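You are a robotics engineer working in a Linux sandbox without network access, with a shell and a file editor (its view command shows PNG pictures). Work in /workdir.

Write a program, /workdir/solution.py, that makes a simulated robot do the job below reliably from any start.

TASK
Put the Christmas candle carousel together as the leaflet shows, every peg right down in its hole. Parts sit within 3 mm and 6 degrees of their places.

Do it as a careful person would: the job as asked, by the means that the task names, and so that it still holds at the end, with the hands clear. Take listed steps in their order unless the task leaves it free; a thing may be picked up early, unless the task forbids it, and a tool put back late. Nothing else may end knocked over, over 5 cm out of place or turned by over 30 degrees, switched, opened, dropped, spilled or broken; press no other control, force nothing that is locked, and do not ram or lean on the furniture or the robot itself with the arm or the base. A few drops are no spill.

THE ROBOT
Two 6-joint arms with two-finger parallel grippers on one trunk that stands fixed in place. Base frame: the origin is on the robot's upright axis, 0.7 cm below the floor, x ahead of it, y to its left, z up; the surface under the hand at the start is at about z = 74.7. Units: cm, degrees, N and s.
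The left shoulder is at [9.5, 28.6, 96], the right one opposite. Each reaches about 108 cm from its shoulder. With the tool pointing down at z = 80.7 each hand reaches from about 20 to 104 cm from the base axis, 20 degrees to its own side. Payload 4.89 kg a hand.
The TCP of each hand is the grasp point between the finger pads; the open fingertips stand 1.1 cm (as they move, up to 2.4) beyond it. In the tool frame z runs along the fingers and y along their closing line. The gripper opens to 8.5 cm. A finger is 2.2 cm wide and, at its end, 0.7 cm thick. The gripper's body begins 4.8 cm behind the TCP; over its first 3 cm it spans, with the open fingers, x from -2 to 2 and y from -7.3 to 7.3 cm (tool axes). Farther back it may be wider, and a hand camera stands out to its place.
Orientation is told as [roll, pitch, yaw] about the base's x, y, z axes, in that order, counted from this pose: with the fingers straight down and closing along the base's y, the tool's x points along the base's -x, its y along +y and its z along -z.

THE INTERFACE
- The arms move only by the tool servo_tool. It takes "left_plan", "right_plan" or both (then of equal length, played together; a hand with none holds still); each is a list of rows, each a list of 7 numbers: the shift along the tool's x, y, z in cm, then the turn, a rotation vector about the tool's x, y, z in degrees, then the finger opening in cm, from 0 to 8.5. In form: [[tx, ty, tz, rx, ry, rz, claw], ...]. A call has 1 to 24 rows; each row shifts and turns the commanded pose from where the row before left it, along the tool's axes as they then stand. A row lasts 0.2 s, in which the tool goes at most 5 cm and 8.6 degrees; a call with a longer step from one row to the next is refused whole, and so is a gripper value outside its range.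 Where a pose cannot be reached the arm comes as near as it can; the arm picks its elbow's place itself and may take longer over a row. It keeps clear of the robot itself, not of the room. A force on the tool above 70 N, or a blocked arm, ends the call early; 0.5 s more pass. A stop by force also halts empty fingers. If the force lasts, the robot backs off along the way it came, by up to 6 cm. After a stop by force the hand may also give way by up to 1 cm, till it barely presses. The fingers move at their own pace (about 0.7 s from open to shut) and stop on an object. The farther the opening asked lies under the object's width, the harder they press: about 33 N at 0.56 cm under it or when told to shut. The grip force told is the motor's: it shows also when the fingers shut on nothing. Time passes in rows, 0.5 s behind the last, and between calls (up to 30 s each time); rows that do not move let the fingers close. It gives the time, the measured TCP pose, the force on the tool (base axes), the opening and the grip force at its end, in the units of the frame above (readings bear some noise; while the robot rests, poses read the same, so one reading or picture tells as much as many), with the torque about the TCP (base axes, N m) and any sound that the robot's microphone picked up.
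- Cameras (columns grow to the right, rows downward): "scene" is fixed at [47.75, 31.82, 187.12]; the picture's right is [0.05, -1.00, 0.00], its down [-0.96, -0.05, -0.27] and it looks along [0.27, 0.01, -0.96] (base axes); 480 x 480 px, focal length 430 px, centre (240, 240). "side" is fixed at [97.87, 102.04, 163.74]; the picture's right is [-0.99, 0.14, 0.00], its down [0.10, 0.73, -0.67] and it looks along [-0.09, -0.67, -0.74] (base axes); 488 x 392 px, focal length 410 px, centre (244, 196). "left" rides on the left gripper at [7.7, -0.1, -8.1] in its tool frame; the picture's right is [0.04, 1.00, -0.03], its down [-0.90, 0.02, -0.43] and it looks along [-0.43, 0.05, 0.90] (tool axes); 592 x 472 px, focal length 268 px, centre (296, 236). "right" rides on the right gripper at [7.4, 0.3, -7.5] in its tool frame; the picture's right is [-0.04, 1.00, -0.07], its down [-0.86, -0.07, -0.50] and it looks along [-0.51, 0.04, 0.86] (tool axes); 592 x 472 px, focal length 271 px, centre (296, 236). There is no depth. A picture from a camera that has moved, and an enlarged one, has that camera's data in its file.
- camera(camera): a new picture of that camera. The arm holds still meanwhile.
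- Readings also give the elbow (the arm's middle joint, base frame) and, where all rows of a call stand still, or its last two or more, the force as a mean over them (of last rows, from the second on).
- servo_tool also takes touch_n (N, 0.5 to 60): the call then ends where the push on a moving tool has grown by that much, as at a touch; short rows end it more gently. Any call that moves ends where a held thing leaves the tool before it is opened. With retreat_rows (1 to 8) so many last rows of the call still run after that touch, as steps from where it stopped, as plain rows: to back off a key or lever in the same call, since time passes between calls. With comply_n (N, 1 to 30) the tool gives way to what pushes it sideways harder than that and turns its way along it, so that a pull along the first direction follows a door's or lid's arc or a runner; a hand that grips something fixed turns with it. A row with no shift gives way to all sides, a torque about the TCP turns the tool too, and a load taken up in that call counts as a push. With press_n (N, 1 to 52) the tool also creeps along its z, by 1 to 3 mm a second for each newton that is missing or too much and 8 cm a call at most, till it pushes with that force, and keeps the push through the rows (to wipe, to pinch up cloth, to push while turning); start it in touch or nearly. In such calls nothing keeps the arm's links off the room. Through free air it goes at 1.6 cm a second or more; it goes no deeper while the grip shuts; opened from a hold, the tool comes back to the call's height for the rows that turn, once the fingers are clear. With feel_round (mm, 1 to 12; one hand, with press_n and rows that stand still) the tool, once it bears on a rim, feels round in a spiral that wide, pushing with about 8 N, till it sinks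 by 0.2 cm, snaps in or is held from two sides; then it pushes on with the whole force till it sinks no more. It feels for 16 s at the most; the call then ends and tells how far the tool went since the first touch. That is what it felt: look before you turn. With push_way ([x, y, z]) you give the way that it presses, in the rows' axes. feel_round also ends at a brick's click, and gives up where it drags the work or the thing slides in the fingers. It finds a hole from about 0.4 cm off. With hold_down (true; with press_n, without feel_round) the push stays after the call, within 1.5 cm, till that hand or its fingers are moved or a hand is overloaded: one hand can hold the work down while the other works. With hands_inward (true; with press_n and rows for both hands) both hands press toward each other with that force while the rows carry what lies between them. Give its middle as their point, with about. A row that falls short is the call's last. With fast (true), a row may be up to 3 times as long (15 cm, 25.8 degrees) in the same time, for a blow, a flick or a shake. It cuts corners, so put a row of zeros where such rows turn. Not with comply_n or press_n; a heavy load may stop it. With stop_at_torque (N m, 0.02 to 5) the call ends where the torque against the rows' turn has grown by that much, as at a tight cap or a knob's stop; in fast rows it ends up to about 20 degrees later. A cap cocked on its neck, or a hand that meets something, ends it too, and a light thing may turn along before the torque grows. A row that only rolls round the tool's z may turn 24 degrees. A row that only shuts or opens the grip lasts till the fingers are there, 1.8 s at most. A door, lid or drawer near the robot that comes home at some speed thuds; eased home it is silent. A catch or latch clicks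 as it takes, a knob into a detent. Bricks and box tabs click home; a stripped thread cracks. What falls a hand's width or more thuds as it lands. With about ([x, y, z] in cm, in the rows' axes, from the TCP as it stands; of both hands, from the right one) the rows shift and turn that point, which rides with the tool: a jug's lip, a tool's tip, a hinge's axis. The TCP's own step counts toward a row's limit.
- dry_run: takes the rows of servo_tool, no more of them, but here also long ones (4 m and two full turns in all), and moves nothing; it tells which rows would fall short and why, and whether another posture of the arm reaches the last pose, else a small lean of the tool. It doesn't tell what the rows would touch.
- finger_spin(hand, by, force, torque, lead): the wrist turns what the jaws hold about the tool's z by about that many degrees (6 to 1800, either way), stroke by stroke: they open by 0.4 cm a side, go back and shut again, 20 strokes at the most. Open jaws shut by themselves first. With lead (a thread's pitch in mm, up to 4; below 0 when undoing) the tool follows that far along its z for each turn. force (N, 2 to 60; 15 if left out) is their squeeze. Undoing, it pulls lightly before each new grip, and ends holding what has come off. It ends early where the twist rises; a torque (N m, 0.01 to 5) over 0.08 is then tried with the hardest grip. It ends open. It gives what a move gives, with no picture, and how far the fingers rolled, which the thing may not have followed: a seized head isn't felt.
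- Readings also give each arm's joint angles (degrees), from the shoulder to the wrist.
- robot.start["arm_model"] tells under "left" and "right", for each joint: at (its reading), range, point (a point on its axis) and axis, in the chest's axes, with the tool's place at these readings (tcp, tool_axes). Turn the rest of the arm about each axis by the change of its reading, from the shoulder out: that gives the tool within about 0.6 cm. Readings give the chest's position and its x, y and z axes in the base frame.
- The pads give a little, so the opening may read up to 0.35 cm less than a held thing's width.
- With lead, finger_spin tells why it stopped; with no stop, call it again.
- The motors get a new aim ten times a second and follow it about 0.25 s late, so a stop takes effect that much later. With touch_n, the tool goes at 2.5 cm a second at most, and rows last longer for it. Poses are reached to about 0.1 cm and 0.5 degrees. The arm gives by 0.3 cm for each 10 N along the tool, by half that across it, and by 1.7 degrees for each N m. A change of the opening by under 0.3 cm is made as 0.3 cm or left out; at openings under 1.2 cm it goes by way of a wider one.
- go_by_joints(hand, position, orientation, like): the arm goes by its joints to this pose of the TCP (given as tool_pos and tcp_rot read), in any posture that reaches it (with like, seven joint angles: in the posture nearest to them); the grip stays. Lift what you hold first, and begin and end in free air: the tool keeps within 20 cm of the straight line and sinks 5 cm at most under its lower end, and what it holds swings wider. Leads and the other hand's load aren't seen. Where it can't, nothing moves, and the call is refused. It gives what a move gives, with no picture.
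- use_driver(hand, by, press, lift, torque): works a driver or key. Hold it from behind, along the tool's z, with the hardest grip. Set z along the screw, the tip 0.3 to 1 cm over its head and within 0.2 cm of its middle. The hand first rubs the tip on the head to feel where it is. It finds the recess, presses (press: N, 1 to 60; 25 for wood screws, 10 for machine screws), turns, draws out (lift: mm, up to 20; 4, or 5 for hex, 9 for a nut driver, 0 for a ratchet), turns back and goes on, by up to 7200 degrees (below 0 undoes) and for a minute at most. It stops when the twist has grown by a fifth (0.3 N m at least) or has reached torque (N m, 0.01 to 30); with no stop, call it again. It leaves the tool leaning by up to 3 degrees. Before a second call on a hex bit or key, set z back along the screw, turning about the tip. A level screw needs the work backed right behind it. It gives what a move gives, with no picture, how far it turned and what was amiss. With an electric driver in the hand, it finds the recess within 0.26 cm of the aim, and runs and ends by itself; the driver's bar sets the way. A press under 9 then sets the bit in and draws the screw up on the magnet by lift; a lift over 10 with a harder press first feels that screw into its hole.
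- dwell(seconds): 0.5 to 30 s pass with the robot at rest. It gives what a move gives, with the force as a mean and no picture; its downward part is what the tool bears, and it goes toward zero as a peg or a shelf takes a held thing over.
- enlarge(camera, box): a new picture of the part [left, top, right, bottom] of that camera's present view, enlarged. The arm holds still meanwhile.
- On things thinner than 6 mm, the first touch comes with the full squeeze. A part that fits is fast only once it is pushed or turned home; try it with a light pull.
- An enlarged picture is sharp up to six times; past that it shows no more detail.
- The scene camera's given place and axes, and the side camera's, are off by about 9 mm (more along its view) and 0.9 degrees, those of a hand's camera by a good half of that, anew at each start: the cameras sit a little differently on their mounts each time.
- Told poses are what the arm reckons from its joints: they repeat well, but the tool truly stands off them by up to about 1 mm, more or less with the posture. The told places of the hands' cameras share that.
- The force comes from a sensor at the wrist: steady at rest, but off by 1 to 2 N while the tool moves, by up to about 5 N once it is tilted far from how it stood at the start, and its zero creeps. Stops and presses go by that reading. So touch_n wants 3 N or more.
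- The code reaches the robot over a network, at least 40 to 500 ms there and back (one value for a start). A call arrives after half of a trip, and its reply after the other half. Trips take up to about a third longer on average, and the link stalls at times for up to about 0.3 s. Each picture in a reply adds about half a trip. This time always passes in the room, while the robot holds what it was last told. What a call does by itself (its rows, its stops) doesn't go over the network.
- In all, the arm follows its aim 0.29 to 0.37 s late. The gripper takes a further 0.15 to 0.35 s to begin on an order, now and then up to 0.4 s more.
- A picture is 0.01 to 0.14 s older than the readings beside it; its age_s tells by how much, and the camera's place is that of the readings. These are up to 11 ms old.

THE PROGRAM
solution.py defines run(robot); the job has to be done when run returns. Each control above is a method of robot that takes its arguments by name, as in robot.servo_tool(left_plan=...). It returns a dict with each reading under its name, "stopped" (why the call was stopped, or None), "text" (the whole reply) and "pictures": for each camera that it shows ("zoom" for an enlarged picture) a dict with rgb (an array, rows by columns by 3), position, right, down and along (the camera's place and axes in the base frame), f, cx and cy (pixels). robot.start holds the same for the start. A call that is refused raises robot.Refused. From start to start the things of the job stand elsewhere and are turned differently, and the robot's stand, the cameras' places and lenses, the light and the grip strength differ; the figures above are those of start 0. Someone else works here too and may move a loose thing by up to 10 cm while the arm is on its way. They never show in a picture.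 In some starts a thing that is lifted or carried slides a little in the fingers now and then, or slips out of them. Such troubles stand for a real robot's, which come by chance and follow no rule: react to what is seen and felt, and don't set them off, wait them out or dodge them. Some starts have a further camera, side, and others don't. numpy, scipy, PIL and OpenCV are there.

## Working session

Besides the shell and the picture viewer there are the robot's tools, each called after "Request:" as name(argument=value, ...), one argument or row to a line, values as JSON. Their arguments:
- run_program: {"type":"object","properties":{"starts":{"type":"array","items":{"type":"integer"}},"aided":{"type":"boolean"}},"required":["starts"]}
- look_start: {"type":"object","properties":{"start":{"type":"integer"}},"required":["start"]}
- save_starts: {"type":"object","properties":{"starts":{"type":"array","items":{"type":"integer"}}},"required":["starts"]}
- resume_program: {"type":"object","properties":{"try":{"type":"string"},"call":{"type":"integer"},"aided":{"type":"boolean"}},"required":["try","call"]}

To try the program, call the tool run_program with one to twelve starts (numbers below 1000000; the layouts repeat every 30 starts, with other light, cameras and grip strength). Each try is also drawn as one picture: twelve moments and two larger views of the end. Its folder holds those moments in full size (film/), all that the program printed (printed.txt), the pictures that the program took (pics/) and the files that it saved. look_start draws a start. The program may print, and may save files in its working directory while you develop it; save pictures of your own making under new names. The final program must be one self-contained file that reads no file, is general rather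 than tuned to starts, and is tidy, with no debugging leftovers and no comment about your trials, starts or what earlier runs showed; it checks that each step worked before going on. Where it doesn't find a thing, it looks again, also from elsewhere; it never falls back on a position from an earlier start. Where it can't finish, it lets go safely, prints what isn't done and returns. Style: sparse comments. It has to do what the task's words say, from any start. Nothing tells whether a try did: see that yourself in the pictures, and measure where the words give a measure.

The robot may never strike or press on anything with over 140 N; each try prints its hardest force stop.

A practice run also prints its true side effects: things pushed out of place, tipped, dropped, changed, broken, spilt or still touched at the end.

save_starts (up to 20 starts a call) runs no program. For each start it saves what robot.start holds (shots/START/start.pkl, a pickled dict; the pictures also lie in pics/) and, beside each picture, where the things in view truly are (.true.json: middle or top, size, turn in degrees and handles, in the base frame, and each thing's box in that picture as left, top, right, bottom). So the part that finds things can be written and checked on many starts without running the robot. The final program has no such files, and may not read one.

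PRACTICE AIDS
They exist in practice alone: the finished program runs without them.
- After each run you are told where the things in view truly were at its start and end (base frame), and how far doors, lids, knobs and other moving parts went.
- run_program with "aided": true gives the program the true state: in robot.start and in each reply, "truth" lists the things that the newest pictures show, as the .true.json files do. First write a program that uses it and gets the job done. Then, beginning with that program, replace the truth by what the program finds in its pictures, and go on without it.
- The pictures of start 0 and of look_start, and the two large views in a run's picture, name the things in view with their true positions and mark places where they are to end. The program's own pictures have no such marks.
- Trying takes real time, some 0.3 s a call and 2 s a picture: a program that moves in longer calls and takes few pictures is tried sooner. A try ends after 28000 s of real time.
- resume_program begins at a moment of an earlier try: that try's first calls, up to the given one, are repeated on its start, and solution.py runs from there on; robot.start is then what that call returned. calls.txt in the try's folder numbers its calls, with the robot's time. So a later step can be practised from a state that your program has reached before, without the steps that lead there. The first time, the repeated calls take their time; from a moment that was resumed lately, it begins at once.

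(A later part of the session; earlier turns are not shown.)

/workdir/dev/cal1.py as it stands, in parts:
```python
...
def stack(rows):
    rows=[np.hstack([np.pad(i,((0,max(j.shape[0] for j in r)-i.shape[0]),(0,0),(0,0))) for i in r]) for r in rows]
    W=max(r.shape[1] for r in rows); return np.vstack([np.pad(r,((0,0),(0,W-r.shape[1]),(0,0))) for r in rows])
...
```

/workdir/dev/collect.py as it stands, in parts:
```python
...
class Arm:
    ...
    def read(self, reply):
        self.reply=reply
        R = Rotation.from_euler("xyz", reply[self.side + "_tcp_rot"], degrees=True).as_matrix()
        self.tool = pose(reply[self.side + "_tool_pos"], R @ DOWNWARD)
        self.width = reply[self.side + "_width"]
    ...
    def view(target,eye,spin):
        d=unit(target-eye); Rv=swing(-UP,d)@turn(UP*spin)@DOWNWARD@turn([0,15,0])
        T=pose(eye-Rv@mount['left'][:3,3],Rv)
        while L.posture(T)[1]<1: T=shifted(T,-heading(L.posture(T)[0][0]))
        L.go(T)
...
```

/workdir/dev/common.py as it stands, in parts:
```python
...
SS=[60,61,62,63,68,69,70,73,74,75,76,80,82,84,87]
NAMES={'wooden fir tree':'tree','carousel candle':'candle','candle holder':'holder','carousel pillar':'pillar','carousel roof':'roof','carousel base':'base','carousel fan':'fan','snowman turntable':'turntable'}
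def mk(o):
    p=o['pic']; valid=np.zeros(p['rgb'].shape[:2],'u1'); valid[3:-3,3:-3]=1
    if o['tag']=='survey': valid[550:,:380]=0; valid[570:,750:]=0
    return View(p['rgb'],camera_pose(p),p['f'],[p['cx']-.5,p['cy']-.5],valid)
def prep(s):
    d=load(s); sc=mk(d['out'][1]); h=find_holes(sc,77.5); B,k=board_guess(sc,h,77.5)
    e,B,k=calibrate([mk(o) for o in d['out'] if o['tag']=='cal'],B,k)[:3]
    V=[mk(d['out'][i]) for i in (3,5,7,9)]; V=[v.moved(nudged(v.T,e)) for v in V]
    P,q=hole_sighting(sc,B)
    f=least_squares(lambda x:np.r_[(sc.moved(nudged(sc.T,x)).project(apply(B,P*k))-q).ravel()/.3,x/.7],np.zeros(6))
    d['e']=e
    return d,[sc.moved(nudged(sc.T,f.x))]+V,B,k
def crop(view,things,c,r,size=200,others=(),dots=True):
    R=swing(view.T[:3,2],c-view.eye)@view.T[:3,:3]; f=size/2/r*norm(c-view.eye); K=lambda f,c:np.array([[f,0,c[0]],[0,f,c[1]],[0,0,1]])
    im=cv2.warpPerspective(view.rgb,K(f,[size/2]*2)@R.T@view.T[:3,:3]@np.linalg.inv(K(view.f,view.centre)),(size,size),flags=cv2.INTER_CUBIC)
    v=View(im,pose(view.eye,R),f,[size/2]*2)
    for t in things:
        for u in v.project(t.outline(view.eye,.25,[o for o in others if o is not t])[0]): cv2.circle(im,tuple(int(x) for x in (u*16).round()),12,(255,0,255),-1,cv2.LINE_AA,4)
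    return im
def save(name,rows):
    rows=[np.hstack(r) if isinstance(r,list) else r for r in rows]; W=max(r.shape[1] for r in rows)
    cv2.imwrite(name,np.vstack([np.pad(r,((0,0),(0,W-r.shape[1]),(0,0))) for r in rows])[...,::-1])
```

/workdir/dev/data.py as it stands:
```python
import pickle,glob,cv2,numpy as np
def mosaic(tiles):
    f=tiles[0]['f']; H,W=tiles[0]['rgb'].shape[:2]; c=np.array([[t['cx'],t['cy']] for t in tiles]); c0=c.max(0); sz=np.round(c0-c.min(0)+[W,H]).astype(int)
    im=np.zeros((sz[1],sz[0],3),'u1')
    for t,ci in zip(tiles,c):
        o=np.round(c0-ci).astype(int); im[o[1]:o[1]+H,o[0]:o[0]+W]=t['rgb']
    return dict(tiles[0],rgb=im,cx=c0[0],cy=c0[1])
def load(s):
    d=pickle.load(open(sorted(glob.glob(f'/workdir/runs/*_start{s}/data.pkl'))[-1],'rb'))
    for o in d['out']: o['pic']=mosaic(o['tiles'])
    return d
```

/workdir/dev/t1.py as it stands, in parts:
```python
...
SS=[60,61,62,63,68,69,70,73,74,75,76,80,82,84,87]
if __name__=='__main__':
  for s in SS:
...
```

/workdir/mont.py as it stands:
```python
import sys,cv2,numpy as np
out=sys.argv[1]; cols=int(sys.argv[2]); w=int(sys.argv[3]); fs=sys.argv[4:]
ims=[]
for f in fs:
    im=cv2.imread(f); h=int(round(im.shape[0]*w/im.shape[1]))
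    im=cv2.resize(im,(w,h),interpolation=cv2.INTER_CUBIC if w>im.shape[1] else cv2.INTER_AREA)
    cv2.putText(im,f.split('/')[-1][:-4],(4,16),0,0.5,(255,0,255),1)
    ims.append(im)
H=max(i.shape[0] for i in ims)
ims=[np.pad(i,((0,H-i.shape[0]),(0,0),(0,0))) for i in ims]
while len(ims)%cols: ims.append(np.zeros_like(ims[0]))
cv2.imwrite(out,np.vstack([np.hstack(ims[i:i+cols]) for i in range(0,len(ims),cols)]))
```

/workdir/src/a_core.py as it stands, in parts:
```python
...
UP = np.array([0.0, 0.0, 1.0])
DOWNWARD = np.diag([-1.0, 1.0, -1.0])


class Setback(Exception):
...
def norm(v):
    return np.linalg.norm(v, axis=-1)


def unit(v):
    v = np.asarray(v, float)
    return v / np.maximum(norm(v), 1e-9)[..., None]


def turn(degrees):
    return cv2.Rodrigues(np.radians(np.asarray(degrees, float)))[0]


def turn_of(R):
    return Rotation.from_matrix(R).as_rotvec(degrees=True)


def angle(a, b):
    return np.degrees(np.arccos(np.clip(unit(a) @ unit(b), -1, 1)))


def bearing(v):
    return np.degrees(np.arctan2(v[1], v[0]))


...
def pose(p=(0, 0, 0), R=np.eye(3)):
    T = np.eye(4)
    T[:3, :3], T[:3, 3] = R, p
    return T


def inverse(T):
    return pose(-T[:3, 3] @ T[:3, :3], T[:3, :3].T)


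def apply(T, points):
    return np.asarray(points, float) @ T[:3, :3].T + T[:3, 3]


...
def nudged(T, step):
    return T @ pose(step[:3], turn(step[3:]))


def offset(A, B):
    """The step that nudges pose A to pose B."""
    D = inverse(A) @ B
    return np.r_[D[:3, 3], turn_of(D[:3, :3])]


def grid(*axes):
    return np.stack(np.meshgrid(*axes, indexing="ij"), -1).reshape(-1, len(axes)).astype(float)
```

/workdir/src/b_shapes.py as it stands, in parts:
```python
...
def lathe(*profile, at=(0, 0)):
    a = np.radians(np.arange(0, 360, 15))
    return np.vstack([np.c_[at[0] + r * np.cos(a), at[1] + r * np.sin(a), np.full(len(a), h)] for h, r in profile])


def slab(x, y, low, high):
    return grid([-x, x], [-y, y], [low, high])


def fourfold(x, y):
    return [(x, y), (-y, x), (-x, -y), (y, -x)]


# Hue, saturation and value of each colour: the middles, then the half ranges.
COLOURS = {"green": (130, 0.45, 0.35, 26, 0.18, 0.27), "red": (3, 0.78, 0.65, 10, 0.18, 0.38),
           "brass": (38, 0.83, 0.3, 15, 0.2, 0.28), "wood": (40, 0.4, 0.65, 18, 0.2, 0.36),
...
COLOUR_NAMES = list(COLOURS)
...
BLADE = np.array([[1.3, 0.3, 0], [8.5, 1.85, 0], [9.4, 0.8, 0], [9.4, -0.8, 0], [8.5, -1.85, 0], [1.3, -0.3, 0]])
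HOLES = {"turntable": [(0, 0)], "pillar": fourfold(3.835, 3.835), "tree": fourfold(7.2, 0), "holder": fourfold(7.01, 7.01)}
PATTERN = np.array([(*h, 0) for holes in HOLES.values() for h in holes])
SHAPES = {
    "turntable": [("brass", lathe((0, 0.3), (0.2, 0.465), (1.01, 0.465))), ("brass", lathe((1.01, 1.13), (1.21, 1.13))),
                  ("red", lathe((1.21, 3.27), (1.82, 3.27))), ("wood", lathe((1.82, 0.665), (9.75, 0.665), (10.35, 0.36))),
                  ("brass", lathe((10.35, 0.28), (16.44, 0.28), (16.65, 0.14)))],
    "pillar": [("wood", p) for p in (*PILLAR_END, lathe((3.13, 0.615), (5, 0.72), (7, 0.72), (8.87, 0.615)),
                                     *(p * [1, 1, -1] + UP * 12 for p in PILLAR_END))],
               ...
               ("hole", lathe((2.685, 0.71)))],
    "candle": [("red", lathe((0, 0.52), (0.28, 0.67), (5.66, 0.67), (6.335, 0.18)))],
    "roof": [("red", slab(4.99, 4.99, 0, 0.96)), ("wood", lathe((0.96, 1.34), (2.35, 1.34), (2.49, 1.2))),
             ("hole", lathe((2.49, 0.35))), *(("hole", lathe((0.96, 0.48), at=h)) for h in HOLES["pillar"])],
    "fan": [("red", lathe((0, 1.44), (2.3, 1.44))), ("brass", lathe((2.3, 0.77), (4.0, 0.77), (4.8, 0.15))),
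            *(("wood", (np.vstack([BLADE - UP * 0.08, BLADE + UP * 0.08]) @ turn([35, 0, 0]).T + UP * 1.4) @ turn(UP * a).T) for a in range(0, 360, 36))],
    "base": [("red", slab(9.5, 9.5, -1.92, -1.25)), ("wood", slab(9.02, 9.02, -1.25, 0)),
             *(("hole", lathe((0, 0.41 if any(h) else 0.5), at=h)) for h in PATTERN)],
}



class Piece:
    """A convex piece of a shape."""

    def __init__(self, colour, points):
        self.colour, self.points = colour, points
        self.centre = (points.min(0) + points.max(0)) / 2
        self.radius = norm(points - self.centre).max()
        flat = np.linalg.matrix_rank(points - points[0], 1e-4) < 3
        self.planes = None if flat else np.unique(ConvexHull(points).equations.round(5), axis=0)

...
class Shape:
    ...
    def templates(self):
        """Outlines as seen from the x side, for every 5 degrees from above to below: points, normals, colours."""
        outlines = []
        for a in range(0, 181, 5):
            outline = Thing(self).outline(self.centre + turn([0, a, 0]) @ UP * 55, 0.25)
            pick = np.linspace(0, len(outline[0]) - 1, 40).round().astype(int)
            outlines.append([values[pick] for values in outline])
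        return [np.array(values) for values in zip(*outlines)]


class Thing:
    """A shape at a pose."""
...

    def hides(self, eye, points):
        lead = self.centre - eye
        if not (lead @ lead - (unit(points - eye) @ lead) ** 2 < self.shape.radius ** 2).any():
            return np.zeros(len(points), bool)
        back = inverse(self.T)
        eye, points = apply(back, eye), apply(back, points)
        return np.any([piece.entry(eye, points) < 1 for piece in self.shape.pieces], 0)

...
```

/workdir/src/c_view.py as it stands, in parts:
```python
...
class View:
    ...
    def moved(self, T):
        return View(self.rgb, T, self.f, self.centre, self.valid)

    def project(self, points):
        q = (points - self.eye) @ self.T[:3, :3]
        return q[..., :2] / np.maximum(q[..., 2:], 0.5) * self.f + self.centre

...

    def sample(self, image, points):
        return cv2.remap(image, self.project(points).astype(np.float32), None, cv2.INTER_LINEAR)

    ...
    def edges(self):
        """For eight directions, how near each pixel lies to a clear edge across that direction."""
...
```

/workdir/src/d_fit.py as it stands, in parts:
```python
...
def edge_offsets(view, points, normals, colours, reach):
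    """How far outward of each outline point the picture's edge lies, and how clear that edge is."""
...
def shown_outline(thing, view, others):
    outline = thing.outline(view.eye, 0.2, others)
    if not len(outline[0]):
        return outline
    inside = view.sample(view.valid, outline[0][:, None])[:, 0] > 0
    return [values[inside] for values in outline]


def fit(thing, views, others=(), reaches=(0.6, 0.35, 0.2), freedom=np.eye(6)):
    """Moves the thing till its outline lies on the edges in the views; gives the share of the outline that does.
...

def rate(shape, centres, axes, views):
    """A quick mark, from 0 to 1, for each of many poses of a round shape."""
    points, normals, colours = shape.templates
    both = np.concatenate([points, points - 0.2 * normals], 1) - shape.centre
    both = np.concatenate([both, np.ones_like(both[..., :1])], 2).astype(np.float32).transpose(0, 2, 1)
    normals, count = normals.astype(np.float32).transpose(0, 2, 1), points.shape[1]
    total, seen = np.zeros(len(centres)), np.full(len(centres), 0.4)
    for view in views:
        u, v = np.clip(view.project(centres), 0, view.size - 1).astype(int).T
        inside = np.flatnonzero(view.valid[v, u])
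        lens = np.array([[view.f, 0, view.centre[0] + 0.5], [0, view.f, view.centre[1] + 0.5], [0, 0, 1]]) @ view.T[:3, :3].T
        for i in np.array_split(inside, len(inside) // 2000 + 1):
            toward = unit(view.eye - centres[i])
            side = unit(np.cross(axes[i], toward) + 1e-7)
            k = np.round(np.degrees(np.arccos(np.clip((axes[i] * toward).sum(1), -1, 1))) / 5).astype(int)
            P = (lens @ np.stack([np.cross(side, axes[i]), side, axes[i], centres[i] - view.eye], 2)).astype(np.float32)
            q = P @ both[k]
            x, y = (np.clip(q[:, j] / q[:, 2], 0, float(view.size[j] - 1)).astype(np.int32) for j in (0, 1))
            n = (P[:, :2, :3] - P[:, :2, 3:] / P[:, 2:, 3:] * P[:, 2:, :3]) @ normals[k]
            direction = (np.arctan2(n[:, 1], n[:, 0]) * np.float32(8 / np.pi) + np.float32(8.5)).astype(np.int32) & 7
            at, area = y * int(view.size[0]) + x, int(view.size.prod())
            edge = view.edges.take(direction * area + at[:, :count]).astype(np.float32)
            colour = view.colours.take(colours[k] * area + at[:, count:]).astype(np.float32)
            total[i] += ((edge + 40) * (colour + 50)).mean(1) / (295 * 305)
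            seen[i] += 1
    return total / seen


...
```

View /workdir/v/a.png

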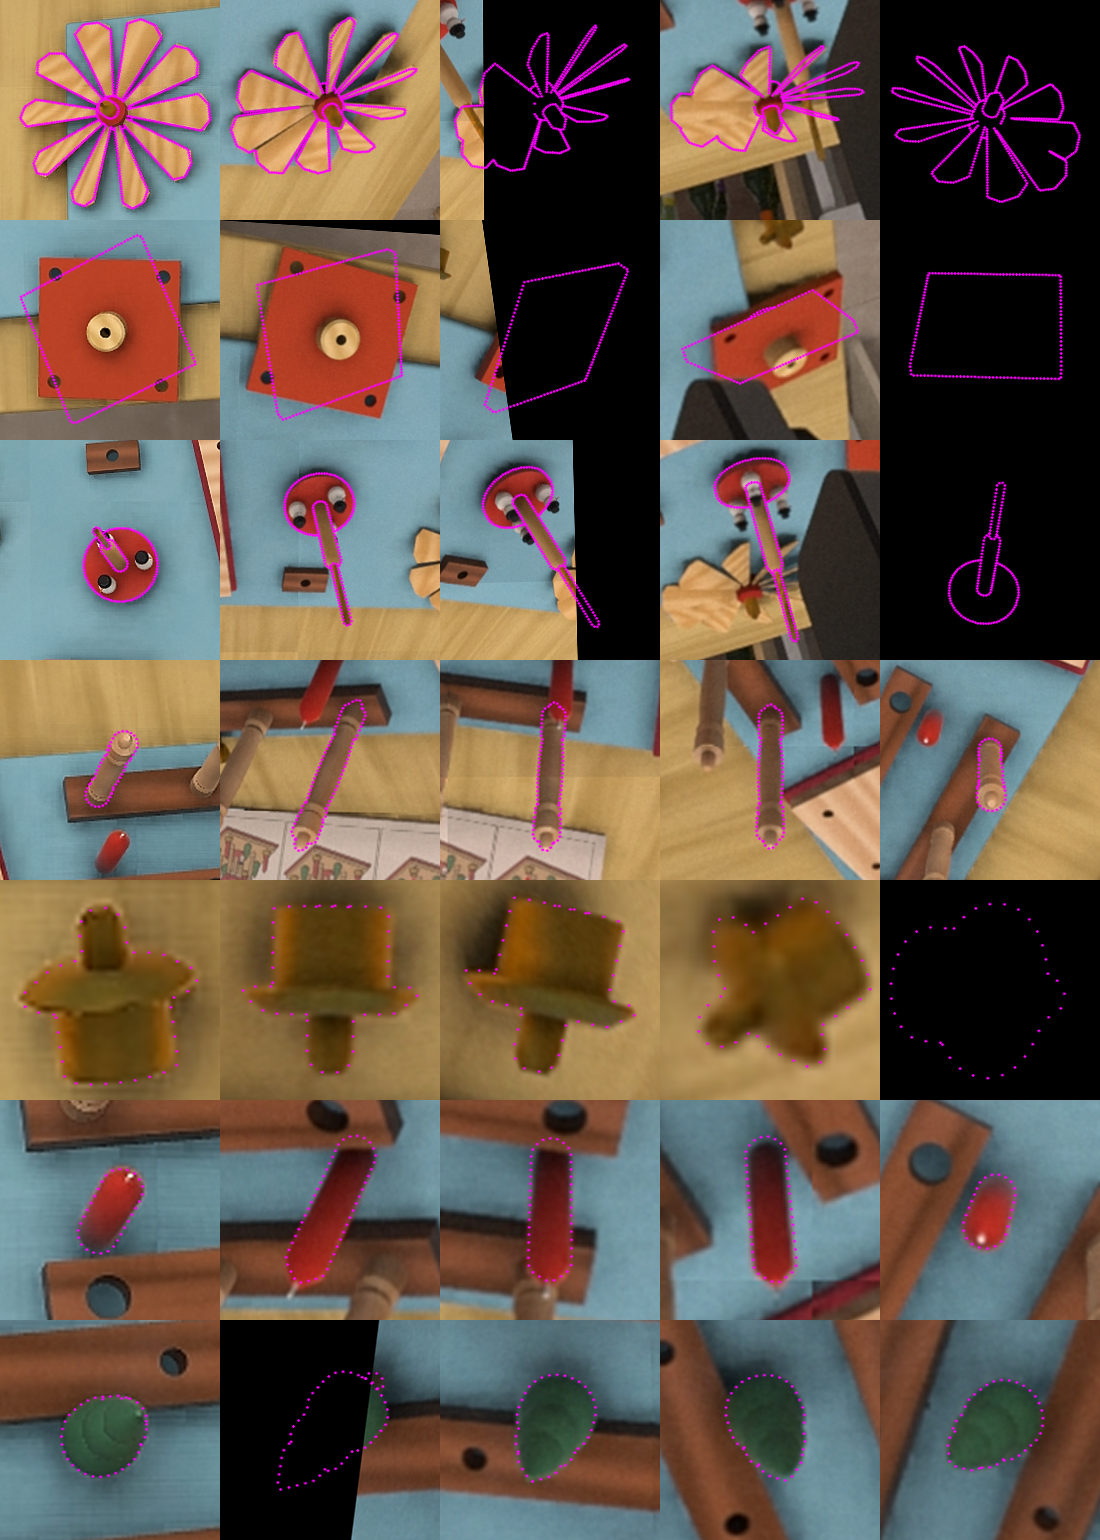

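```bash
cd /workdir && cat > dev/t3.py <<'E'
from common import *
d,V,B,k=prep(60)
def tri(*obs):
    A=0;b=0
    for i,u in obs:
        v=V[i]; r=unit(v.T[:3,:3]@np.r_[(u-v.centre)/v.f,1]); M=np.eye(3)-np.outer(r,r); A=A+M; b=b+M@v.eye
    return np.linalg.solve(A,b)
print(k,B[:3,3])
m=[tri((0,(289,707)),(1,(944,190))),tri((0,(1258,626)),(2,(350,131)),(3,(680,36))),tri((0,(1203,336)),(3,(343,223)))]
print('mat',m,norm(m[0]-m[1]),norm(m[1]-m[2]))
M=inverse(pose((m[0]+m[2])/2,turn(UP*bearing(m[0]-m[1])))); print(inverse(M))
l=[tri((0,(848,259)),(2,(692,510)),(3,(463,517)),(4,(929,359))),tri((0,(1283,256)),(2,(366,450)),(3,(172,149)),(4,(659,648))),tri((1,(329,746)),(2,(659,767))),tri((0,(843,82)),(1,(371,560)),(4,(1123,479)))]
print('leaf',apply(M,l))
r=[tri((0,(936,597)),(2,(724,245)),(3,(724,397))),tri((0,(1214,573)),(2,(406,211)),(3,(634,134))),tri((0,(1218,602)),(2,(399,176)),(3,(672,120))),tri((0,(961,610)),(2,(699,225)),(3,(729,379)),(4,(509,244))),tri((0,(1194,590)),(2,(427,198)),(3,(662,157)),(4,(449,443))),tri((0,(951,534)),(2,(682,309)),(3,(662,405)),(4,(583,281))),tri((0,(941,459)),(2,(669,377)),(3,(600,431)),(4,(657,317))),tri((0,(1082,374)),(3,(469,349)),(4,(657,482)))]
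print('rack',apply(M,r))
print('block',apply(M,[tri((0,(565,433)),(1,(599,402)),(2,(1007,464))),tri((0,(538,421)),(1,(575,410)),(2,(972,470))),tri((0,(593,447)),(1,(623,389)),(2,(1042,455)))]))
print('base',apply(M,B[:3,3]),'fan',apply(M,[106.6,59.1,78.4]))
E
python3 dev/t3.py; python3 mont.py v/a.png 2 600 shots/0/pics/*side.png v/d18.png runs/005_start5/pics/174_zoom.png runs/005_start5/pics/175_zoom.png; ls shots/*/pics/*side.png | wc -l
```

```text
1.0362189976066818 [79.95 30.24 77.91]
mat [array([97.21, 74.77, 75.02]), array([39.53,  9.18, 75.48]), array([60.41, -9.12, 75.29])] 87.34930773283827 27.764295787156353
[[ 0.66 -0.75  0.   78.81]
 [ 0.75  0.66  0.   32.82]
 [ 0.    0.    1.   75.15]
 [ 0.    0.    0.    1.  ]]
leaf [[-10.77 -24.51   0.26]
 [-52.5  -21.25   0.13]
 [-11.77 -39.4   26.11]
 [-12.34 -43.57   0.03]]
rack [[-14.98   9.26   1.97]
 [-40.05   9.02   1.6 ]
 [-39.81  11.69   2.04]
 [-17.02  10.43   1.94]
 [-37.92  10.38   1.95]
 [-17.02   3.48   1.88]
 [-16.95  -3.47   2.06]
 [-30.92 -10.45   2.11]]
block [[ 17.26  -8.9    2.05]
 [ 17.29 -11.76  -0.11]
 [ 16.75  -5.55   4.63]]
base [-1.19 -2.56  2.75] fan [38.08 -3.52  3.25]
40
```

View /workdir/v/a.png

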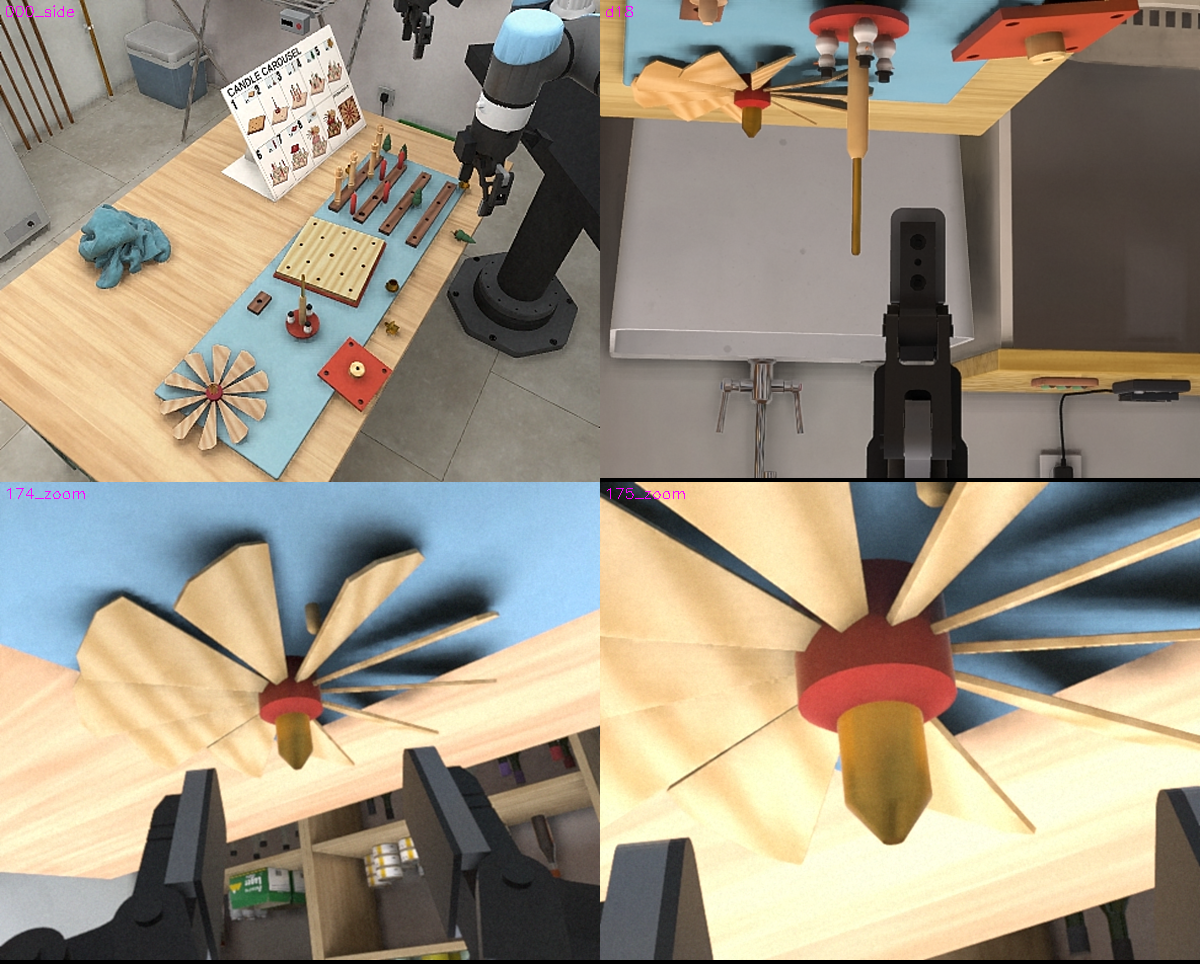

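View /workdir/v/d19.png

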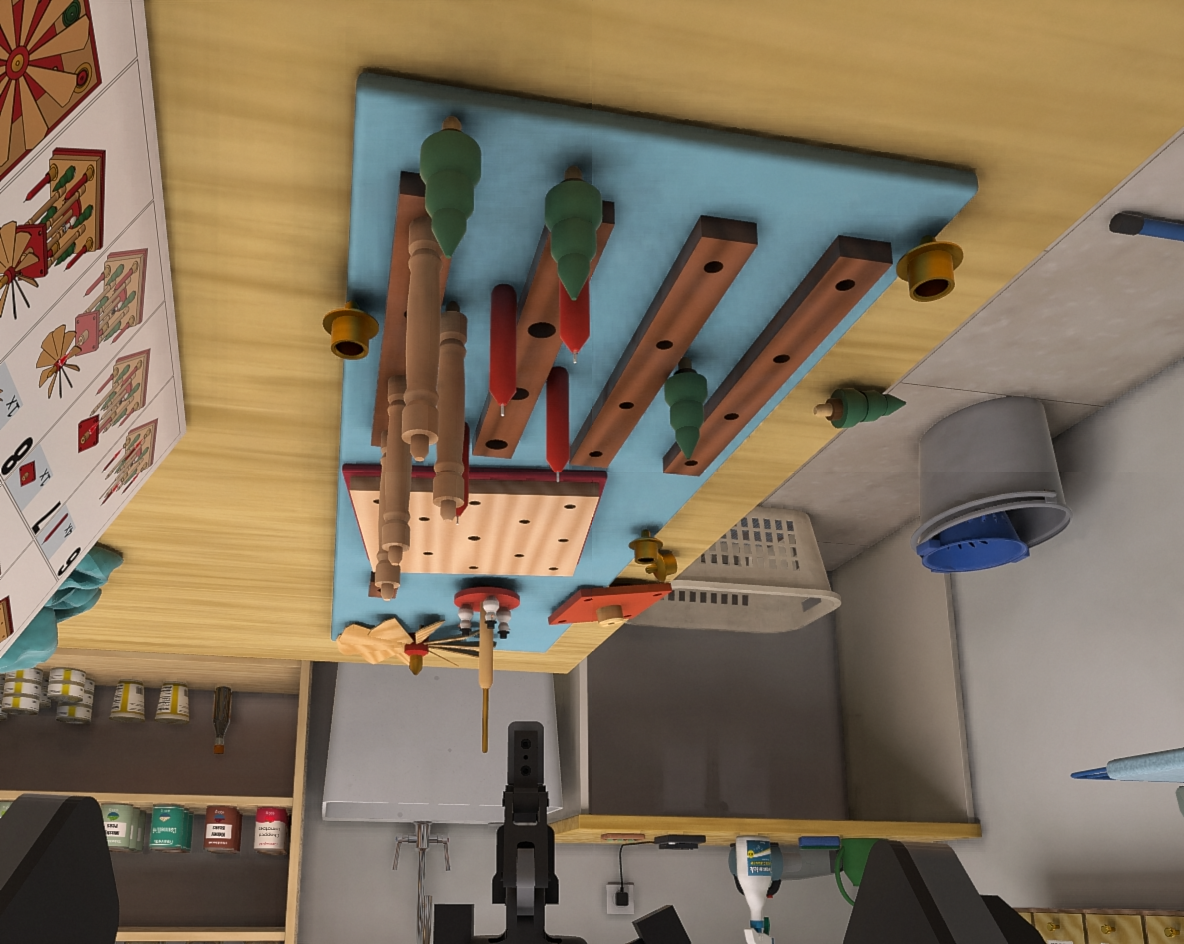

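```bash
cd /workdir && cat > dev/param.py <<'E'
from common import *
def sd(view,P,U):
    q=view.project(P); ring=q[cv2.convexHull(q.astype('f4'),returnPoints=False)[:,0]]
    e=np.roll(ring,-1,0)-ring; ok=norm(e)>1e-3; n=unit(np.c_[e[:,1],-e[:,0]])[ok]
    return (U@n.T-(ring[ok]*n).sum(1)).max(1)
def pfit(make,p,items,reaches=(.5,.4,.3,.2,.15,.15),prior=.5):
    """items: [T,k,views,others]"""
    p=np.array(p,float); n=len(p)
    for reach in reaches:
        H=np.eye(n)/prior**2; g=np.zeros(n); back=[]
        for it in items:
            T,k,views,others=it; th=Thing(Shape('x',make(*p),k),T); obs=[]; W=[]
            for v in views:
                X,N,C=shown_outline(th,v,others)
                if len(X)<6: continue
                o,c=edge_offsets(v,X,N,C,reach); U=v.project(X)
                ids=np.argmin([abs(sd(v,apply(T,pc.points),U))+(COLOUR_NAMES.index(pc.colour)!=C) for pc in th.shape.pieces],0); Y=v.project(X+o[:,None]*N); px=norm(X-v.eye).mean()/v.f
                for i in set(ids): obs.append((v,i,Y[ids==i],px)); W.append(c[ids==i]/np.hypot(.04,px/2)**2)
            W=np.concatenate(W)
            def res(x):
                P=make(*(p+x[:n])); Tn=nudged(T,x[n:]); return np.concatenate([sd(v,apply(Tn,P[i][1]*k),Y)*px for v,i,Y,px in obs])
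            r=res(np.zeros(n+6)); J=np.array([(res(e*.01)-r)/.01 for e in np.eye(n+6)]).T
            w=W/(1+(r/(reach/2))**2)**2; A=(J.T*w)@J; b=-(J.T*w)@r; D=np.linalg.inv(A[n:,n:]+np.diag([1,1,1,.05,.05,.05]))
            H+=A[:n,:n]-A[:n,n:]@D@A[n:,:n]; g+=b[:n]-A[:n,n:]@D@b[n:]; back.append((D,b[n:],A[n:,:n]))
        dp=np.linalg.solve(H,g); p+=dp
        for it,(D,b,A) in zip(items,back): it[0]=nudged(it[0],D@(b-A@dp))
    return p
def fan(hr,hh,kr,k1,k2,kt,r0,w0,r1,w1,r2,w2,th,pitch,hb):
    Bl=np.array([[1.3,w0,0],[r1,w1,0],[r2,w2,0],[r2,-w2,0],[r1,-w1,0],[1.3,-w0,0]])
    return [("red", lathe((0,hr),(hh,hr))),("brass",lathe((hh,kr),(k1,kr),(k2,kt))),*(("wood",(np.vstack([Bl-UP*th,Bl+UP*th])@turn([pitch*10,0,0]).T+UP*hb)@turn(UP*a).T) for a in range(0,360,36))]
def roof(a,h,kr,k1,k2,kt,r0,r1,d): return [("red",slab(a,a,0,h)),("wood",lathe((h,kr),(k1,kr),(k2,kt))),("hole",lathe((k2,r0))),*(("hole",lathe((h,r1),at=x)) for x in fourfold(d,d))]
def base(a,h,b,h2,r0,r1,d1,d2,d3): return [("red",slab(a,a,-h,-h2)),("wood",slab(b,b,-h2,0)),("hole",lathe((0,r0))),*(("hole",lathe((0,r1),at=x)) for x in fourfold(d1,d1)+fourfold(d2,0)+fourfold(d3,d3))]
def mat(a,b,t,x,l,w,h,pitch,bx,by,bl,bw,hx):
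    return [("blue",slab(a,b,-t,0)),*(("brown",slab(l,w,0,h)+[x,pitch*j,0]) for j in (-1.5,-.5,.5,1.5)),("brown",slab(bl,bw,0,h)+[bx,by,0]),*(("hole",lathe((h,.43),at=(x+hx*i,pitch*j))) for i in (-1.5,-.5,.5,1.5) for j in (.5,1.5))]
def leaf(a,d,h): return [("white",np.array([[x,y+t,z] for x in (-a,a) for y,z in ((0,0),(-d,h)) for t in (0,-.2)]))]
if __name__=='__main__':
    F,R,Bs=[],[],[]
    for s in (60,61,62,63,68,73,75):
        d,V,B,k=prep(s); tr={NAMES[t['name']]:t for t in d['start']['truth']}
        cal=[mk(o) for o in d['out'] if o['tag']=='cal']; cal=[v.moved(nudged(v.T,d['e'])) for v in cal]
        if s<63: Bs.append([B,tr['base']['size'][0]/19,cal[3:],[]])
        for n,L in (('fan',F),('roof',R)):
            t=tr[n]; sh=Shape(n,SHAPES[n],k); th=Thing(sh,pose(t['centre']-sh.centre,turn(UP*t['yaw']))); q=fit(th,V,reaches=(1,.6,.4,.2)); print(s,n,'%.2f'%q,th.centre-t['centre'],np.array(t['size'])/k); L.append([th.T,k,V[:2]+V[3:4],[]])
        if s==60:
            it=[pose([78.81,32.82,75.9],turn(UP*48.7)),k,V,[Thing(Shape('base',SHAPES['base'],k),B)]]
            print('mat',pfit(mat,[42.1,13.4,1.1,-26.5,12,1.3,1.15,6.72,16.6,-8.6,2.4,1.4,6.72],[it],(1,.8,.5,.3,.2,.2)),it[0][:3,3],turn_of(it[0][:3,:3]))
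            it2=[pose([78.81,32.82,75.15],turn(UP*48.7))@pose([-31.6,-22.9,.2],turn(UP*-4.5)),1,V,[]]
            print('leaf',pfit(leaf,[21,15,26],[it2],(1,.8,.5,.3,.2,.2)),offset(it[0],it2[0]))
    print('base',pfit(base,[9.5,1.92,9.02,1.25,.5,.41,3.835,7.2,7.01],Bs).round(3).tolist())
    print('roof',pfit(roof,[4.99,.96,1.34,2.35,2.49,1.2,.35,.48,3.835],R))
    print('fan',pfit(fan,[1.44,2.8,.75,4.1,4.8,.15,1.3,.3,8.5,1.85,9.4,.8,.08,3.5,1.4],F))
E
python3 dev/param.py
```

```text
60 fan 0.68 [-0.01  0.   -0.1 ] [18.82 18.43  4.83]
60 roof 0.77 [ 0.03  0.06 -0.07] [9.94 9.94 2.51]
mat [ 41.61  13.06   2.33 -26.44  11.99   1.34   0.03   6.72  16.68  -8.67   2.46   1.32   6.72] [78.76 32.8  77.04] [-0.    0.05 48.8 ]
leaf [21.03 14.98 25.98] [-31.63 -22.78  -1.77  -0.14  -0.08  -4.7 ]
61 fan 0.74 [ 0.13 -0.09 -0.35] [18.81 18.42  4.8 ]
61 roof 0.54 [ 0.19 -0.06  0.4 ] [9.99 9.99 2.45]
62 fan 0.70 [-0.09  0.02 -0.06] [18.77 18.47  4.81]
62 roof 0.72 [ 0.04  0.05 -0.06] [10.02 10.02  2.46]
63 fan 0.70 [-0.02 -0.06 -0.16] [18.86 18.45  4.79]
63 roof 0.83 [-0.04 -0.1  -0.1 ] [9.99 9.99 2.45]
68 fan 0.65 [ 0.02 -0.17 -0.13] [18.77 18.46  4.77]
68 roof 0.66 [ 0.1  -0.14 -0.1 ] [9.96 9.96 2.49]
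73 fan 0.64 [-0.22 -0.08 -0.1 ] [18.79 18.4   4.79]
73 roof 0.63 [0.02 0.01 0.29] [9.98 9.98 2.54]
75 fan 0.71 [-0.13 -0.03 -0.16] [18.79 18.49  4.77]
75 roof 0.80 [-0.11  0.07 -0.06] [9.94 9.94 2.49]
base [9.436, 1.776, 8.926, 1.175, 0.499, 0.403, 3.841, 7.202, 7.009]
roof [4.97 0.69 1.34 2.2  2.34 1.23 0.35 0.45 3.84]
fan [1.39 2.51 0.74 3.82 4.75 0.23 1.3  0.28 8.8  1.81 9.38 0.96 0.08 2.85 1.23]
```

```bash
cd /workdir
python3 - <<'E'
s=open('src/b_shapes.py').read()
a=s.index('BLADE ='); b=s.index('HOLES =')
s=s[:a]+'''BLADE = np.array([(x, y * j, 0.08 * k) for x, y in ((1.3, 0.28), (8.8, 1.81), (9.38, 0.96)) for j, k in fourfold(1, 1)])
RACKS = [(-26.44, 6.72 * i) for i in (-1.5, -0.5, 0.5, 1.5)]
RACK_HOLES = [[(x + 6.72 * i, y) for i in (-1.5, -0.5, 0.5, 1.5)] for x, y in RACKS]
'''+s[b:]
s=s.replace("fourfold(3.835, 3.835)","fourfold(3.84, 3.84)")
a=s.index('    "candle": ['); b=s.index('class Piece')
s=s[:a]+'''    "candle": [("red", lathe((0, 0.52), (0.28, 0.67), (5.66, 0.67), (6.335, 0.18)))],
    "roof": [("red", slab(4.98, 4.98, 0, 0.9)), ("wood", lathe((0.9, 1.34), (2.35, 1.34), (2.49, 1.22))),
             ("hole", lathe((2.49, 0.35))), *(("hole", lathe((0.9, 0.45), at=h)) for h in HOLES["pillar"])],
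    "fan": [("red", lathe((0, 1.41), (2.55, 1.41))), ("brass", lathe((2.55, 0.75), (3.87, 0.75), (4.8, 0.2))),
            *(("wood", (BLADE @ turn([28.5, 0, 0]).T + UP * 1.28) @ turn(UP * a).T) for a in range(0, 360, 36))],
    "base": [("red", slab(9.47, 9.47, -1.92, -1.2)), ("wood", slab(8.93, 8.93, -1.2, 0)),
             *(("hole", lathe((0, 0.403 if any(h) else 0.5), at=h)) for h in PATTERN)],
    "mat": [("blue", np.vstack([slab(42.1, 13.4, -1.15, -0.5), slab(41.6, 12.9, -0.5, 0)])),
            ("brown", slab(2.46, 1.34, 0, 1.15) + (16.7, -8.65, 0)), ("brass", lathe((0, 0.3), (2.3, 0.3), at=(30.7, 0))),
            *(("brown", slab(12, 1.34, 0, 1.15) + (*at, 0)) for at in RACKS),
            *(("hole", lathe((1.15, 0.74 if i == 1 else 0.45), at=h)) for i, row in enumerate(RACK_HOLES) for h in row)],
}
LEAFLET = [("white", np.array([(x, y - t, z) for x in (-21, 21) for y, z in ((0, 0.5), (-15, 26.5)) for t in (0, 0.2)]))]
ROUND = ("turntable", "pillar", "tree", "holder", "candle")


'''+s[b:]
s=s.replace('"red": (3, 0.78, 0.65, 10, 0.18, 0.38)','"red": (1, 0.76, 0.6, 12, 0.2, 0.42)')
s=s.replace('''        """Outlines as seen from the x side, for every 5 degrees from above to below: points, normals, colours."""
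        outlines = []
        for a in range(0, 181, 5):
            outline = Thing(self).outline(self.centre + turn([0, a, 0]) @ UP * 55, 0.25)
            pick = np.linspace(0, len(outline[0]) - 1, 40).round().astype(int)
''','''        """Outlines from above and, for a round shape, from every 5 degrees on down its x side."""
        outlines = []
        for a in range(0, 181, 5) if self.kind in ROUND else [0]:
            outline = Thing(self).outline(self.centre + turn([0, a, 0]) @ UP * (50 + 2 * self.radius), 0.25)
            pick = np.linspace(0, len(outline[0]) - 1, 40 if self.kind in ROUND else 72).round().astype(int)
''')
open('src/b_shapes.py','w').write(s)
s=open('src/d_fit.py').read()
a=s.index('def rate')
s=s[:a]+'''def rate(shape, guesses, views):
    """A quick mark, from 0 to 1, for each of many guesses: a centre, a z axis and a y axis."""
    points, normals, colours = shape.templates
    both = np.concatenate([points, points - 0.2 * normals], 1) - shape.centre
    both = np.concatenate([both, np.ones_like(both[..., :1])], 2).astype(np.float32).transpose(0, 2, 1)
    normals, count = normals.astype(np.float32).transpose(0, 2, 1), points.shape[1]
    total, seen = np.zeros(len(guesses)), np.full(len(guesses), 0.5)
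    for view in views:
        inside = np.flatnonzero(view.look_up(view.valid, guesses[:, 0]))
        lens = np.array([[view.f, 0, view.centre[0] + 0.5], [0, view.f, view.centre[1] + 0.5], [0, 0, 1]]) @ view.T[:3, :3].T
        for i in np.array_split(inside, len(inside) // 1500 + 1):
            centre, axis, side = guesses[i].transpose(1, 0, 2)
            k = np.zeros(len(i), int)
            if shape.kind in ROUND:
                side = unit(np.cross(axis, view.eye - centre) + 1e-7)
                k = np.round(angle(axis, view.eye - centre) / 5).astype(int)
            P = (lens @ np.stack([np.cross(side, axis), side, axis, centre - view.eye], 2)).astype(np.float32)
            q = P @ both[k]
            x, y = (np.clip(q[:, j] / np.maximum(q[:, 2], 1), 0, float(view.size[j] - 1)).astype(np.int32) for j in (0, 1))
            n = (P[:, :2, :3] - P[:, :2, 3:] / P[:, 2:, 3:] * P[:, 2:, :3]) @ normals[k]
            direction = (np.arctan2(n[:, 1], n[:, 0]) * np.float32(8 / np.pi) + np.float32(8.5)).astype(np.int32) & 7
            at, area = y * int(view.size[0]) + x, int(view.size.prod())
            edge = view.edges.take(direction * area + at[:, :count]).astype(np.float32)
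            colour = view.colours.take(colours[k] * area + at[:, count:]).astype(np.float32)
            total[i] += ((edge + 40) * (colour + 50)).mean(1) / (295 * 305)
            seen[i] += 1
    return total / seen


def squared_up(centres, axes, sides):
    axes = unit(axes)
    return np.stack([centres, axes, unit(np.cross(axes, np.cross(sides, axes)))], -2)


def climb(shape, guesses, views, count):
    """Climbs from the best guesses to the best marks; gives up to count things, each lying otherwise."""
    def distinct(most):
        order = np.argsort(-marks)[:5000]
        ends, picked = np.c_[guesses[order, 0], guesses[order, 1] * shape.radius], []
        while len(order) and len(picked) < most:
            picked.append(order[0])
            apart = norm(ends - ends[0]) > 1
            order, ends = order[apart], ends[apart]
        return guesses[picked]

    marks = rate(shape, guesses, views)
    guesses = distinct(16 * count)
    for spread in (0.5, 0.4, 0.3, 0.22, 0.15, 0.1):
        noise = RANDOM.normal(0, spread, (32, *guesses.shape)) / [[1], [shape.radius], [shape.radius]]
        noise[0] = 0
        trials = squared_up(*np.moveaxis(guesses + noise, 2, 0))
        marks = rate(shape, trials.reshape(-1, 3, 3), views).reshape(32, -1)
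        guesses, marks = trials[marks.argmax(0), np.arange(len(guesses))], marks.max(0)
    return [Thing(shape, pose(c, np.c_[np.cross(y, z), y, z]) @ pose(-shape.centre)) for c, z, y in distinct(count)]


def search(shape, colour, views, space, known, count=1, tries=60000, toppled=0.6):
    """Finds up to count things of the shape, each with a piece of that colour somewhere among the space's points."""
    seen = np.array([view.look_up(view.valid, space) for view in views])
    votes = sum(s * v.look_up(v.colours[COLOUR_NAMES.index(colour)], space).astype(float) for s, v in zip(seen, views))
    spots = space[votes / 255 > 0.5 * np.maximum(seen.sum(0), 1.5)]
    if not len(spots) or count < 1:
        return []
    corners = np.vstack([piece.points for piece in shape.pieces if piece.colour == colour])
    anchor = RANDOM.choice(corners[:, 2], (3, tries)).mean(0)[:, None] - shape.centre[2]
    axes = RANDOM.normal(0, 1, (tries, 3)) * [1, 1, 0.6] + UP * 1e3 * (RANDOM.random((tries, 1)) > toppled)
    centres = RANDOM.choice(spots, tries) + RANDOM.normal(0, 0.3, (tries, 3)) - unit(axes) * anchor
    found = []
    options = climb(shape, squared_up(centres, axes, RANDOM.normal(0, 1, (tries, 3))), views, 6 + 5 * count)
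    for _ in range(count):
        options = [t for t in options if not any(other.overlaps(t) for other in known + found)]
        supports = [fit(t, views, known + found, (0.2,) if found else (0.6, 0.35, 0.2)) for t in options]
        if not options or max(supports) < 0.3:
            break
        found.append(options.pop(np.argmax(supports)))
        found[-1].support = max(supports)
    return found


'''
open('src/d_fit.py','w').write(s)
s=open('src/c_view.py').read()
s=s.replace('''    def sample(self''','''    def look_up(self, image, points):
        u, v = np.clip(self.project(points) + 0.5, 0, self.size - 1).astype(int).T
        return image[v, u]

    def sample(self''')
open('src/c_view.py','w').write(s)
s=open('src/a_core.py').read()
s=s.replace("np.clip(unit(a) @ unit(b), -1, 1)","np.clip((unit(a) * unit(b)).sum(-1), -1, 1)").replace("DOWNWARD = np.diag([-1.0, 1.0, -1.0])\n","DOWNWARD = np.diag([-1.0, 1.0, -1.0])\nRANDOM = np.random.default_rng(0)\n")
open('src/a_core.py','w').write(s)
s=open('src/b_shapes.py').read()
s=s.replace('''    def hides(self''','''    def overlaps(self, other):
        core = apply(inverse(self.T), other.centre + np.outer([-0.2, 0, 0.2], other.axis) * other.shape.height)
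        return any((core @ p.planes[:, :3].T + p.planes[:, 3]).max(1).min() < 0.3 for p in self.shape.pieces if p.colour != "hole")

    def hides(self''')
s=s.replace('''        flat = np.linalg.matrix_rank(points - points[0], 1e-4) < 3
        self.planes = None if flat else''','''        self.planes = None if colour == "hole" else''')
open('src/b_shapes.py','w').write(s)
E
cat > dev/t4.py <<'E'
from common import *
def draw(v,things):
    im=v.rgb.copy()
    for t in things:
        for u in v.project(t.outline(v.eye,.3,[o for o in things if o is not t])[0]): cv2.circle(im,tuple(int(x) for x in (np.clip(u,-99,3000)*16).round()),16,(255,0,255),-1,cv2.LINE_AA,4)
    return im
def survey(d,V,B,k,extra=1):
    S={n:Shape(n,p,k) for n,p in SHAPES.items()}; base=Thing(S['base'],B); t0=time.time()
    mat=search(S['mat'],'blue',V,B[:3,3]+grid(np.arange(-25,25,.5),np.arange(-25,25,.5),[-2]),[],toppled=0,tries=150000)
    print(' mat %.1fs'%(time.time()-t0),[(offset(m.T,B),'%.2f %.1f'%(m.support,angle(m.axis,UP))) for m in mat]); mat=mat[0]; t0=time.time()
    leaf=search(Shape('leaflet',LEAFLET),'white',V,apply(mat.T,grid(np.arange(-70,70),np.arange(-60,60),[12])),[],toppled=0,tries=150000)
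    print(' leaf %.1fs'%(time.time()-t0),[(offset(mat.T,m.T),'%.2f'%m.support) for m in leaf])
    known=[base,mat]+leaf; space=apply(mat.T,grid(np.arange(-62,62,.5),np.arange(-34,34,.5),np.arange(-.5,5,.8)))
    for n,c,cnt in (('roof','red',1),('fan','red',1),('turntable','red',1),('tree','green',4),('candle','red',4),('holder','brass',4),('pillar','wood',4)):
        t0=time.time(); F=search(S[n],c,V,space,known,cnt+extra); known+=F[:cnt]
        tr=[t for t in d['start']['truth'] if NAMES[t['name']]==n]; E=[]
        for t in tr:
            f=min(F[:cnt],key=lambda f:norm(f.centre-t['centre'])) if F else None
            a=angle(f.axis,UP) if f else 0
            if n=='pillar': a=min(a,180-a)
            E.append((norm(f.centre-t['centre']),abs(a-t['tilt'])) if f else (99,99))
        E=np.max(E,0)
        if verbose or E[0]>.45 or E[1]>6 or len(F)!=cnt: print('  ',n,'%.1fs'%(time.time()-t0),np.array([f.support for f in F]),E)
    return known
if __name__=='__main__':
  verbose=len(sys.argv)==2
  for s in list(map(int,sys.argv[1:])) or SS:
    print(s); d,V,B,k=prep(s); known=survey(d,V,B,k)
    save('v/a.png',[draw(V[0],known)])
E
python3 dev/t4.py 60
```

```text
60
 mat 3.4s [(array([-1.13, -9.53,  2.  , -0.09,  0.  , 98.33]), '0.43 0.0')]
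 leaf 0.8s [(array([-41.23, -66.24,  -5.01,  -1.75,   4.91, 177.51]), '0.58')]
   roof 0.9s [0.83 0.34] [0.06 0.7 ]
   fan 1.8s [0.83 0.46] [0.05 0.02]
   turntable 1.1s [0.71 0.3 ] [0.05 0.08]
   tree 1.6s [0.75 0.65 0.58 0.36] [14.13 98.03]
   candle 1.0s [0.71 0.67 0.63 0.62] [0.25 1.58]
   holder 1.9s [0.8  0.78 0.74] [  9.38 107.15]
   pillar 3.2s [0.79 0.78 0.77 0.61 0.58] [0.11 0.22]
```

```bash
cd /workdir && python3 - <<'E'
s=open('src/d_fit.py').read()
a=s.index('def search')
s=s[:a]+'''def level_guesses(centres, bearings):
    sides = np.c_[-np.sin(np.radians(bearings)), np.cos(np.radians(bearings)), 0 * bearings]
    return np.stack([centres, np.broadcast_to(UP, sides.shape), sides], 1)


def colour_guesses(shape, colour, views, space, tries):
    """Guesses, upright or not, that put the shape's pieces of that colour where the views show it."""
    seen = np.array([view.look_up(view.valid, space) for view in views])
    votes = sum(s * (v.look_up(v.colours[COLOUR_NAMES.index(colour)], space) / 255) for s, v in zip(seen, views))
    spots = space[votes > 0.5 * np.maximum(seen.sum(0), 1.5)]
    corners = np.vstack([piece.points for piece in shape.pieces if piece.colour == colour])
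    anchor = RANDOM.choice(corners[:, 2], (3, tries)).mean(0)[:, None] - shape.centre[2]
    axes = unit(RANDOM.normal(0, 1, (tries, 3)) * [1, 1, 0.6] + UP * 1e3 * (RANDOM.random((tries, 1)) < 0.5))
    centres = RANDOM.choice(spots if len(spots) else space, tries) + RANDOM.normal(0, 0.3, (tries, 3)) - axes * anchor
    return squared_up(centres, axes, RANDOM.normal(0, 1, (tries, 3)))


def search(shape, guesses, views, known, count=1):
    """Finds up to count things of the shape beside the known ones."""
    found, options = [], climb(shape, guesses, views, 6 + 5 * count)
    for _ in range(count):
        options = [t for t in options if not any(other.overlaps(t) for other in known + found)]
        supports = [fit(t, views, known + found, (0.2,) if found else (0.6, 0.35, 0.2)) for t in options]
        if not options or max(supports) < 0.3:
            break
        found.append(options.pop(np.argmax(supports)))
        found[-1].support = max(supports)
    return found


'''
open('src/d_fit.py','w').write(s)
s=open('dev/t4.py').read()
s=s.replace("search(S['mat'],'blue',V,B[:3,3]+grid(np.arange(-25,25,.5),np.arange(-25,25,.5),[-2]),[],toppled=0,tries=150000)","search(S['mat'],level_guesses(B[:3,3]+RANDOM.uniform([-15,-15,-1.4],[15,15,-1.2],(100000,3)),RANDOM.uniform(0,360,100000)),V,[])")
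s=s.replace("search(Shape('leaflet',LEAFLET),'white',V,apply(mat.T,grid(np.arange(-70,70),np.arange(-60,60),[12])),[],toppled=0,tries=150000)","search(Shape('leaflet',LEAFLET),level_guesses(apply(mat.T,RANDOM.uniform([-60,-55,12.2],[20,-18,12.4],(100000,3))),bearing(mat.T[:,0])+RANDOM.normal(0,20,100000)),V,[])")
s=s.replace("search(S[n],c,V,space,known,cnt+extra)","search(S[n],colour_guesses(S[n],c,V,space,60000),V,known,cnt+extra); ex+=F[cnt:]").replace("    return known","    return known+ex").replace("known=[base,mat]+leaf;","ex=[]; known=[base,mat]+leaf;")
open('dev/t4.py','w').write(s)
E
python3 dev/t4.py 60
```

```text
60
 mat 3.2s [(array([-1.12, -2.56,  1.99, -0.06, -0.01, 98.36]), '0.64 0.0')]
 leaf 0.7s [(array([-31.59, -22.78,  -1.15,  -0.11,   0.07,  -4.71]), '0.86')]
   roof 1.2s [0.82] [0.07 0.76]
   fan 1.7s [0.83] [0.05 0.02]
   turntable 1.1s [0.71 0.57] [0.05 0.07]
   tree 2.1s [0.75 0.75 0.67 0.58 0.36] [0.07 0.79]
   candle 1.3s [0.89 0.71 0.67 0.66 0.61] [8.66 1.62]
   holder 2.4s [0.81 0.79 0.78 0.75] [0.11 3.17]
   pillar 2.3s [0.81 0.79 0.79 0.79 0.78] [0.1  0.23]
```

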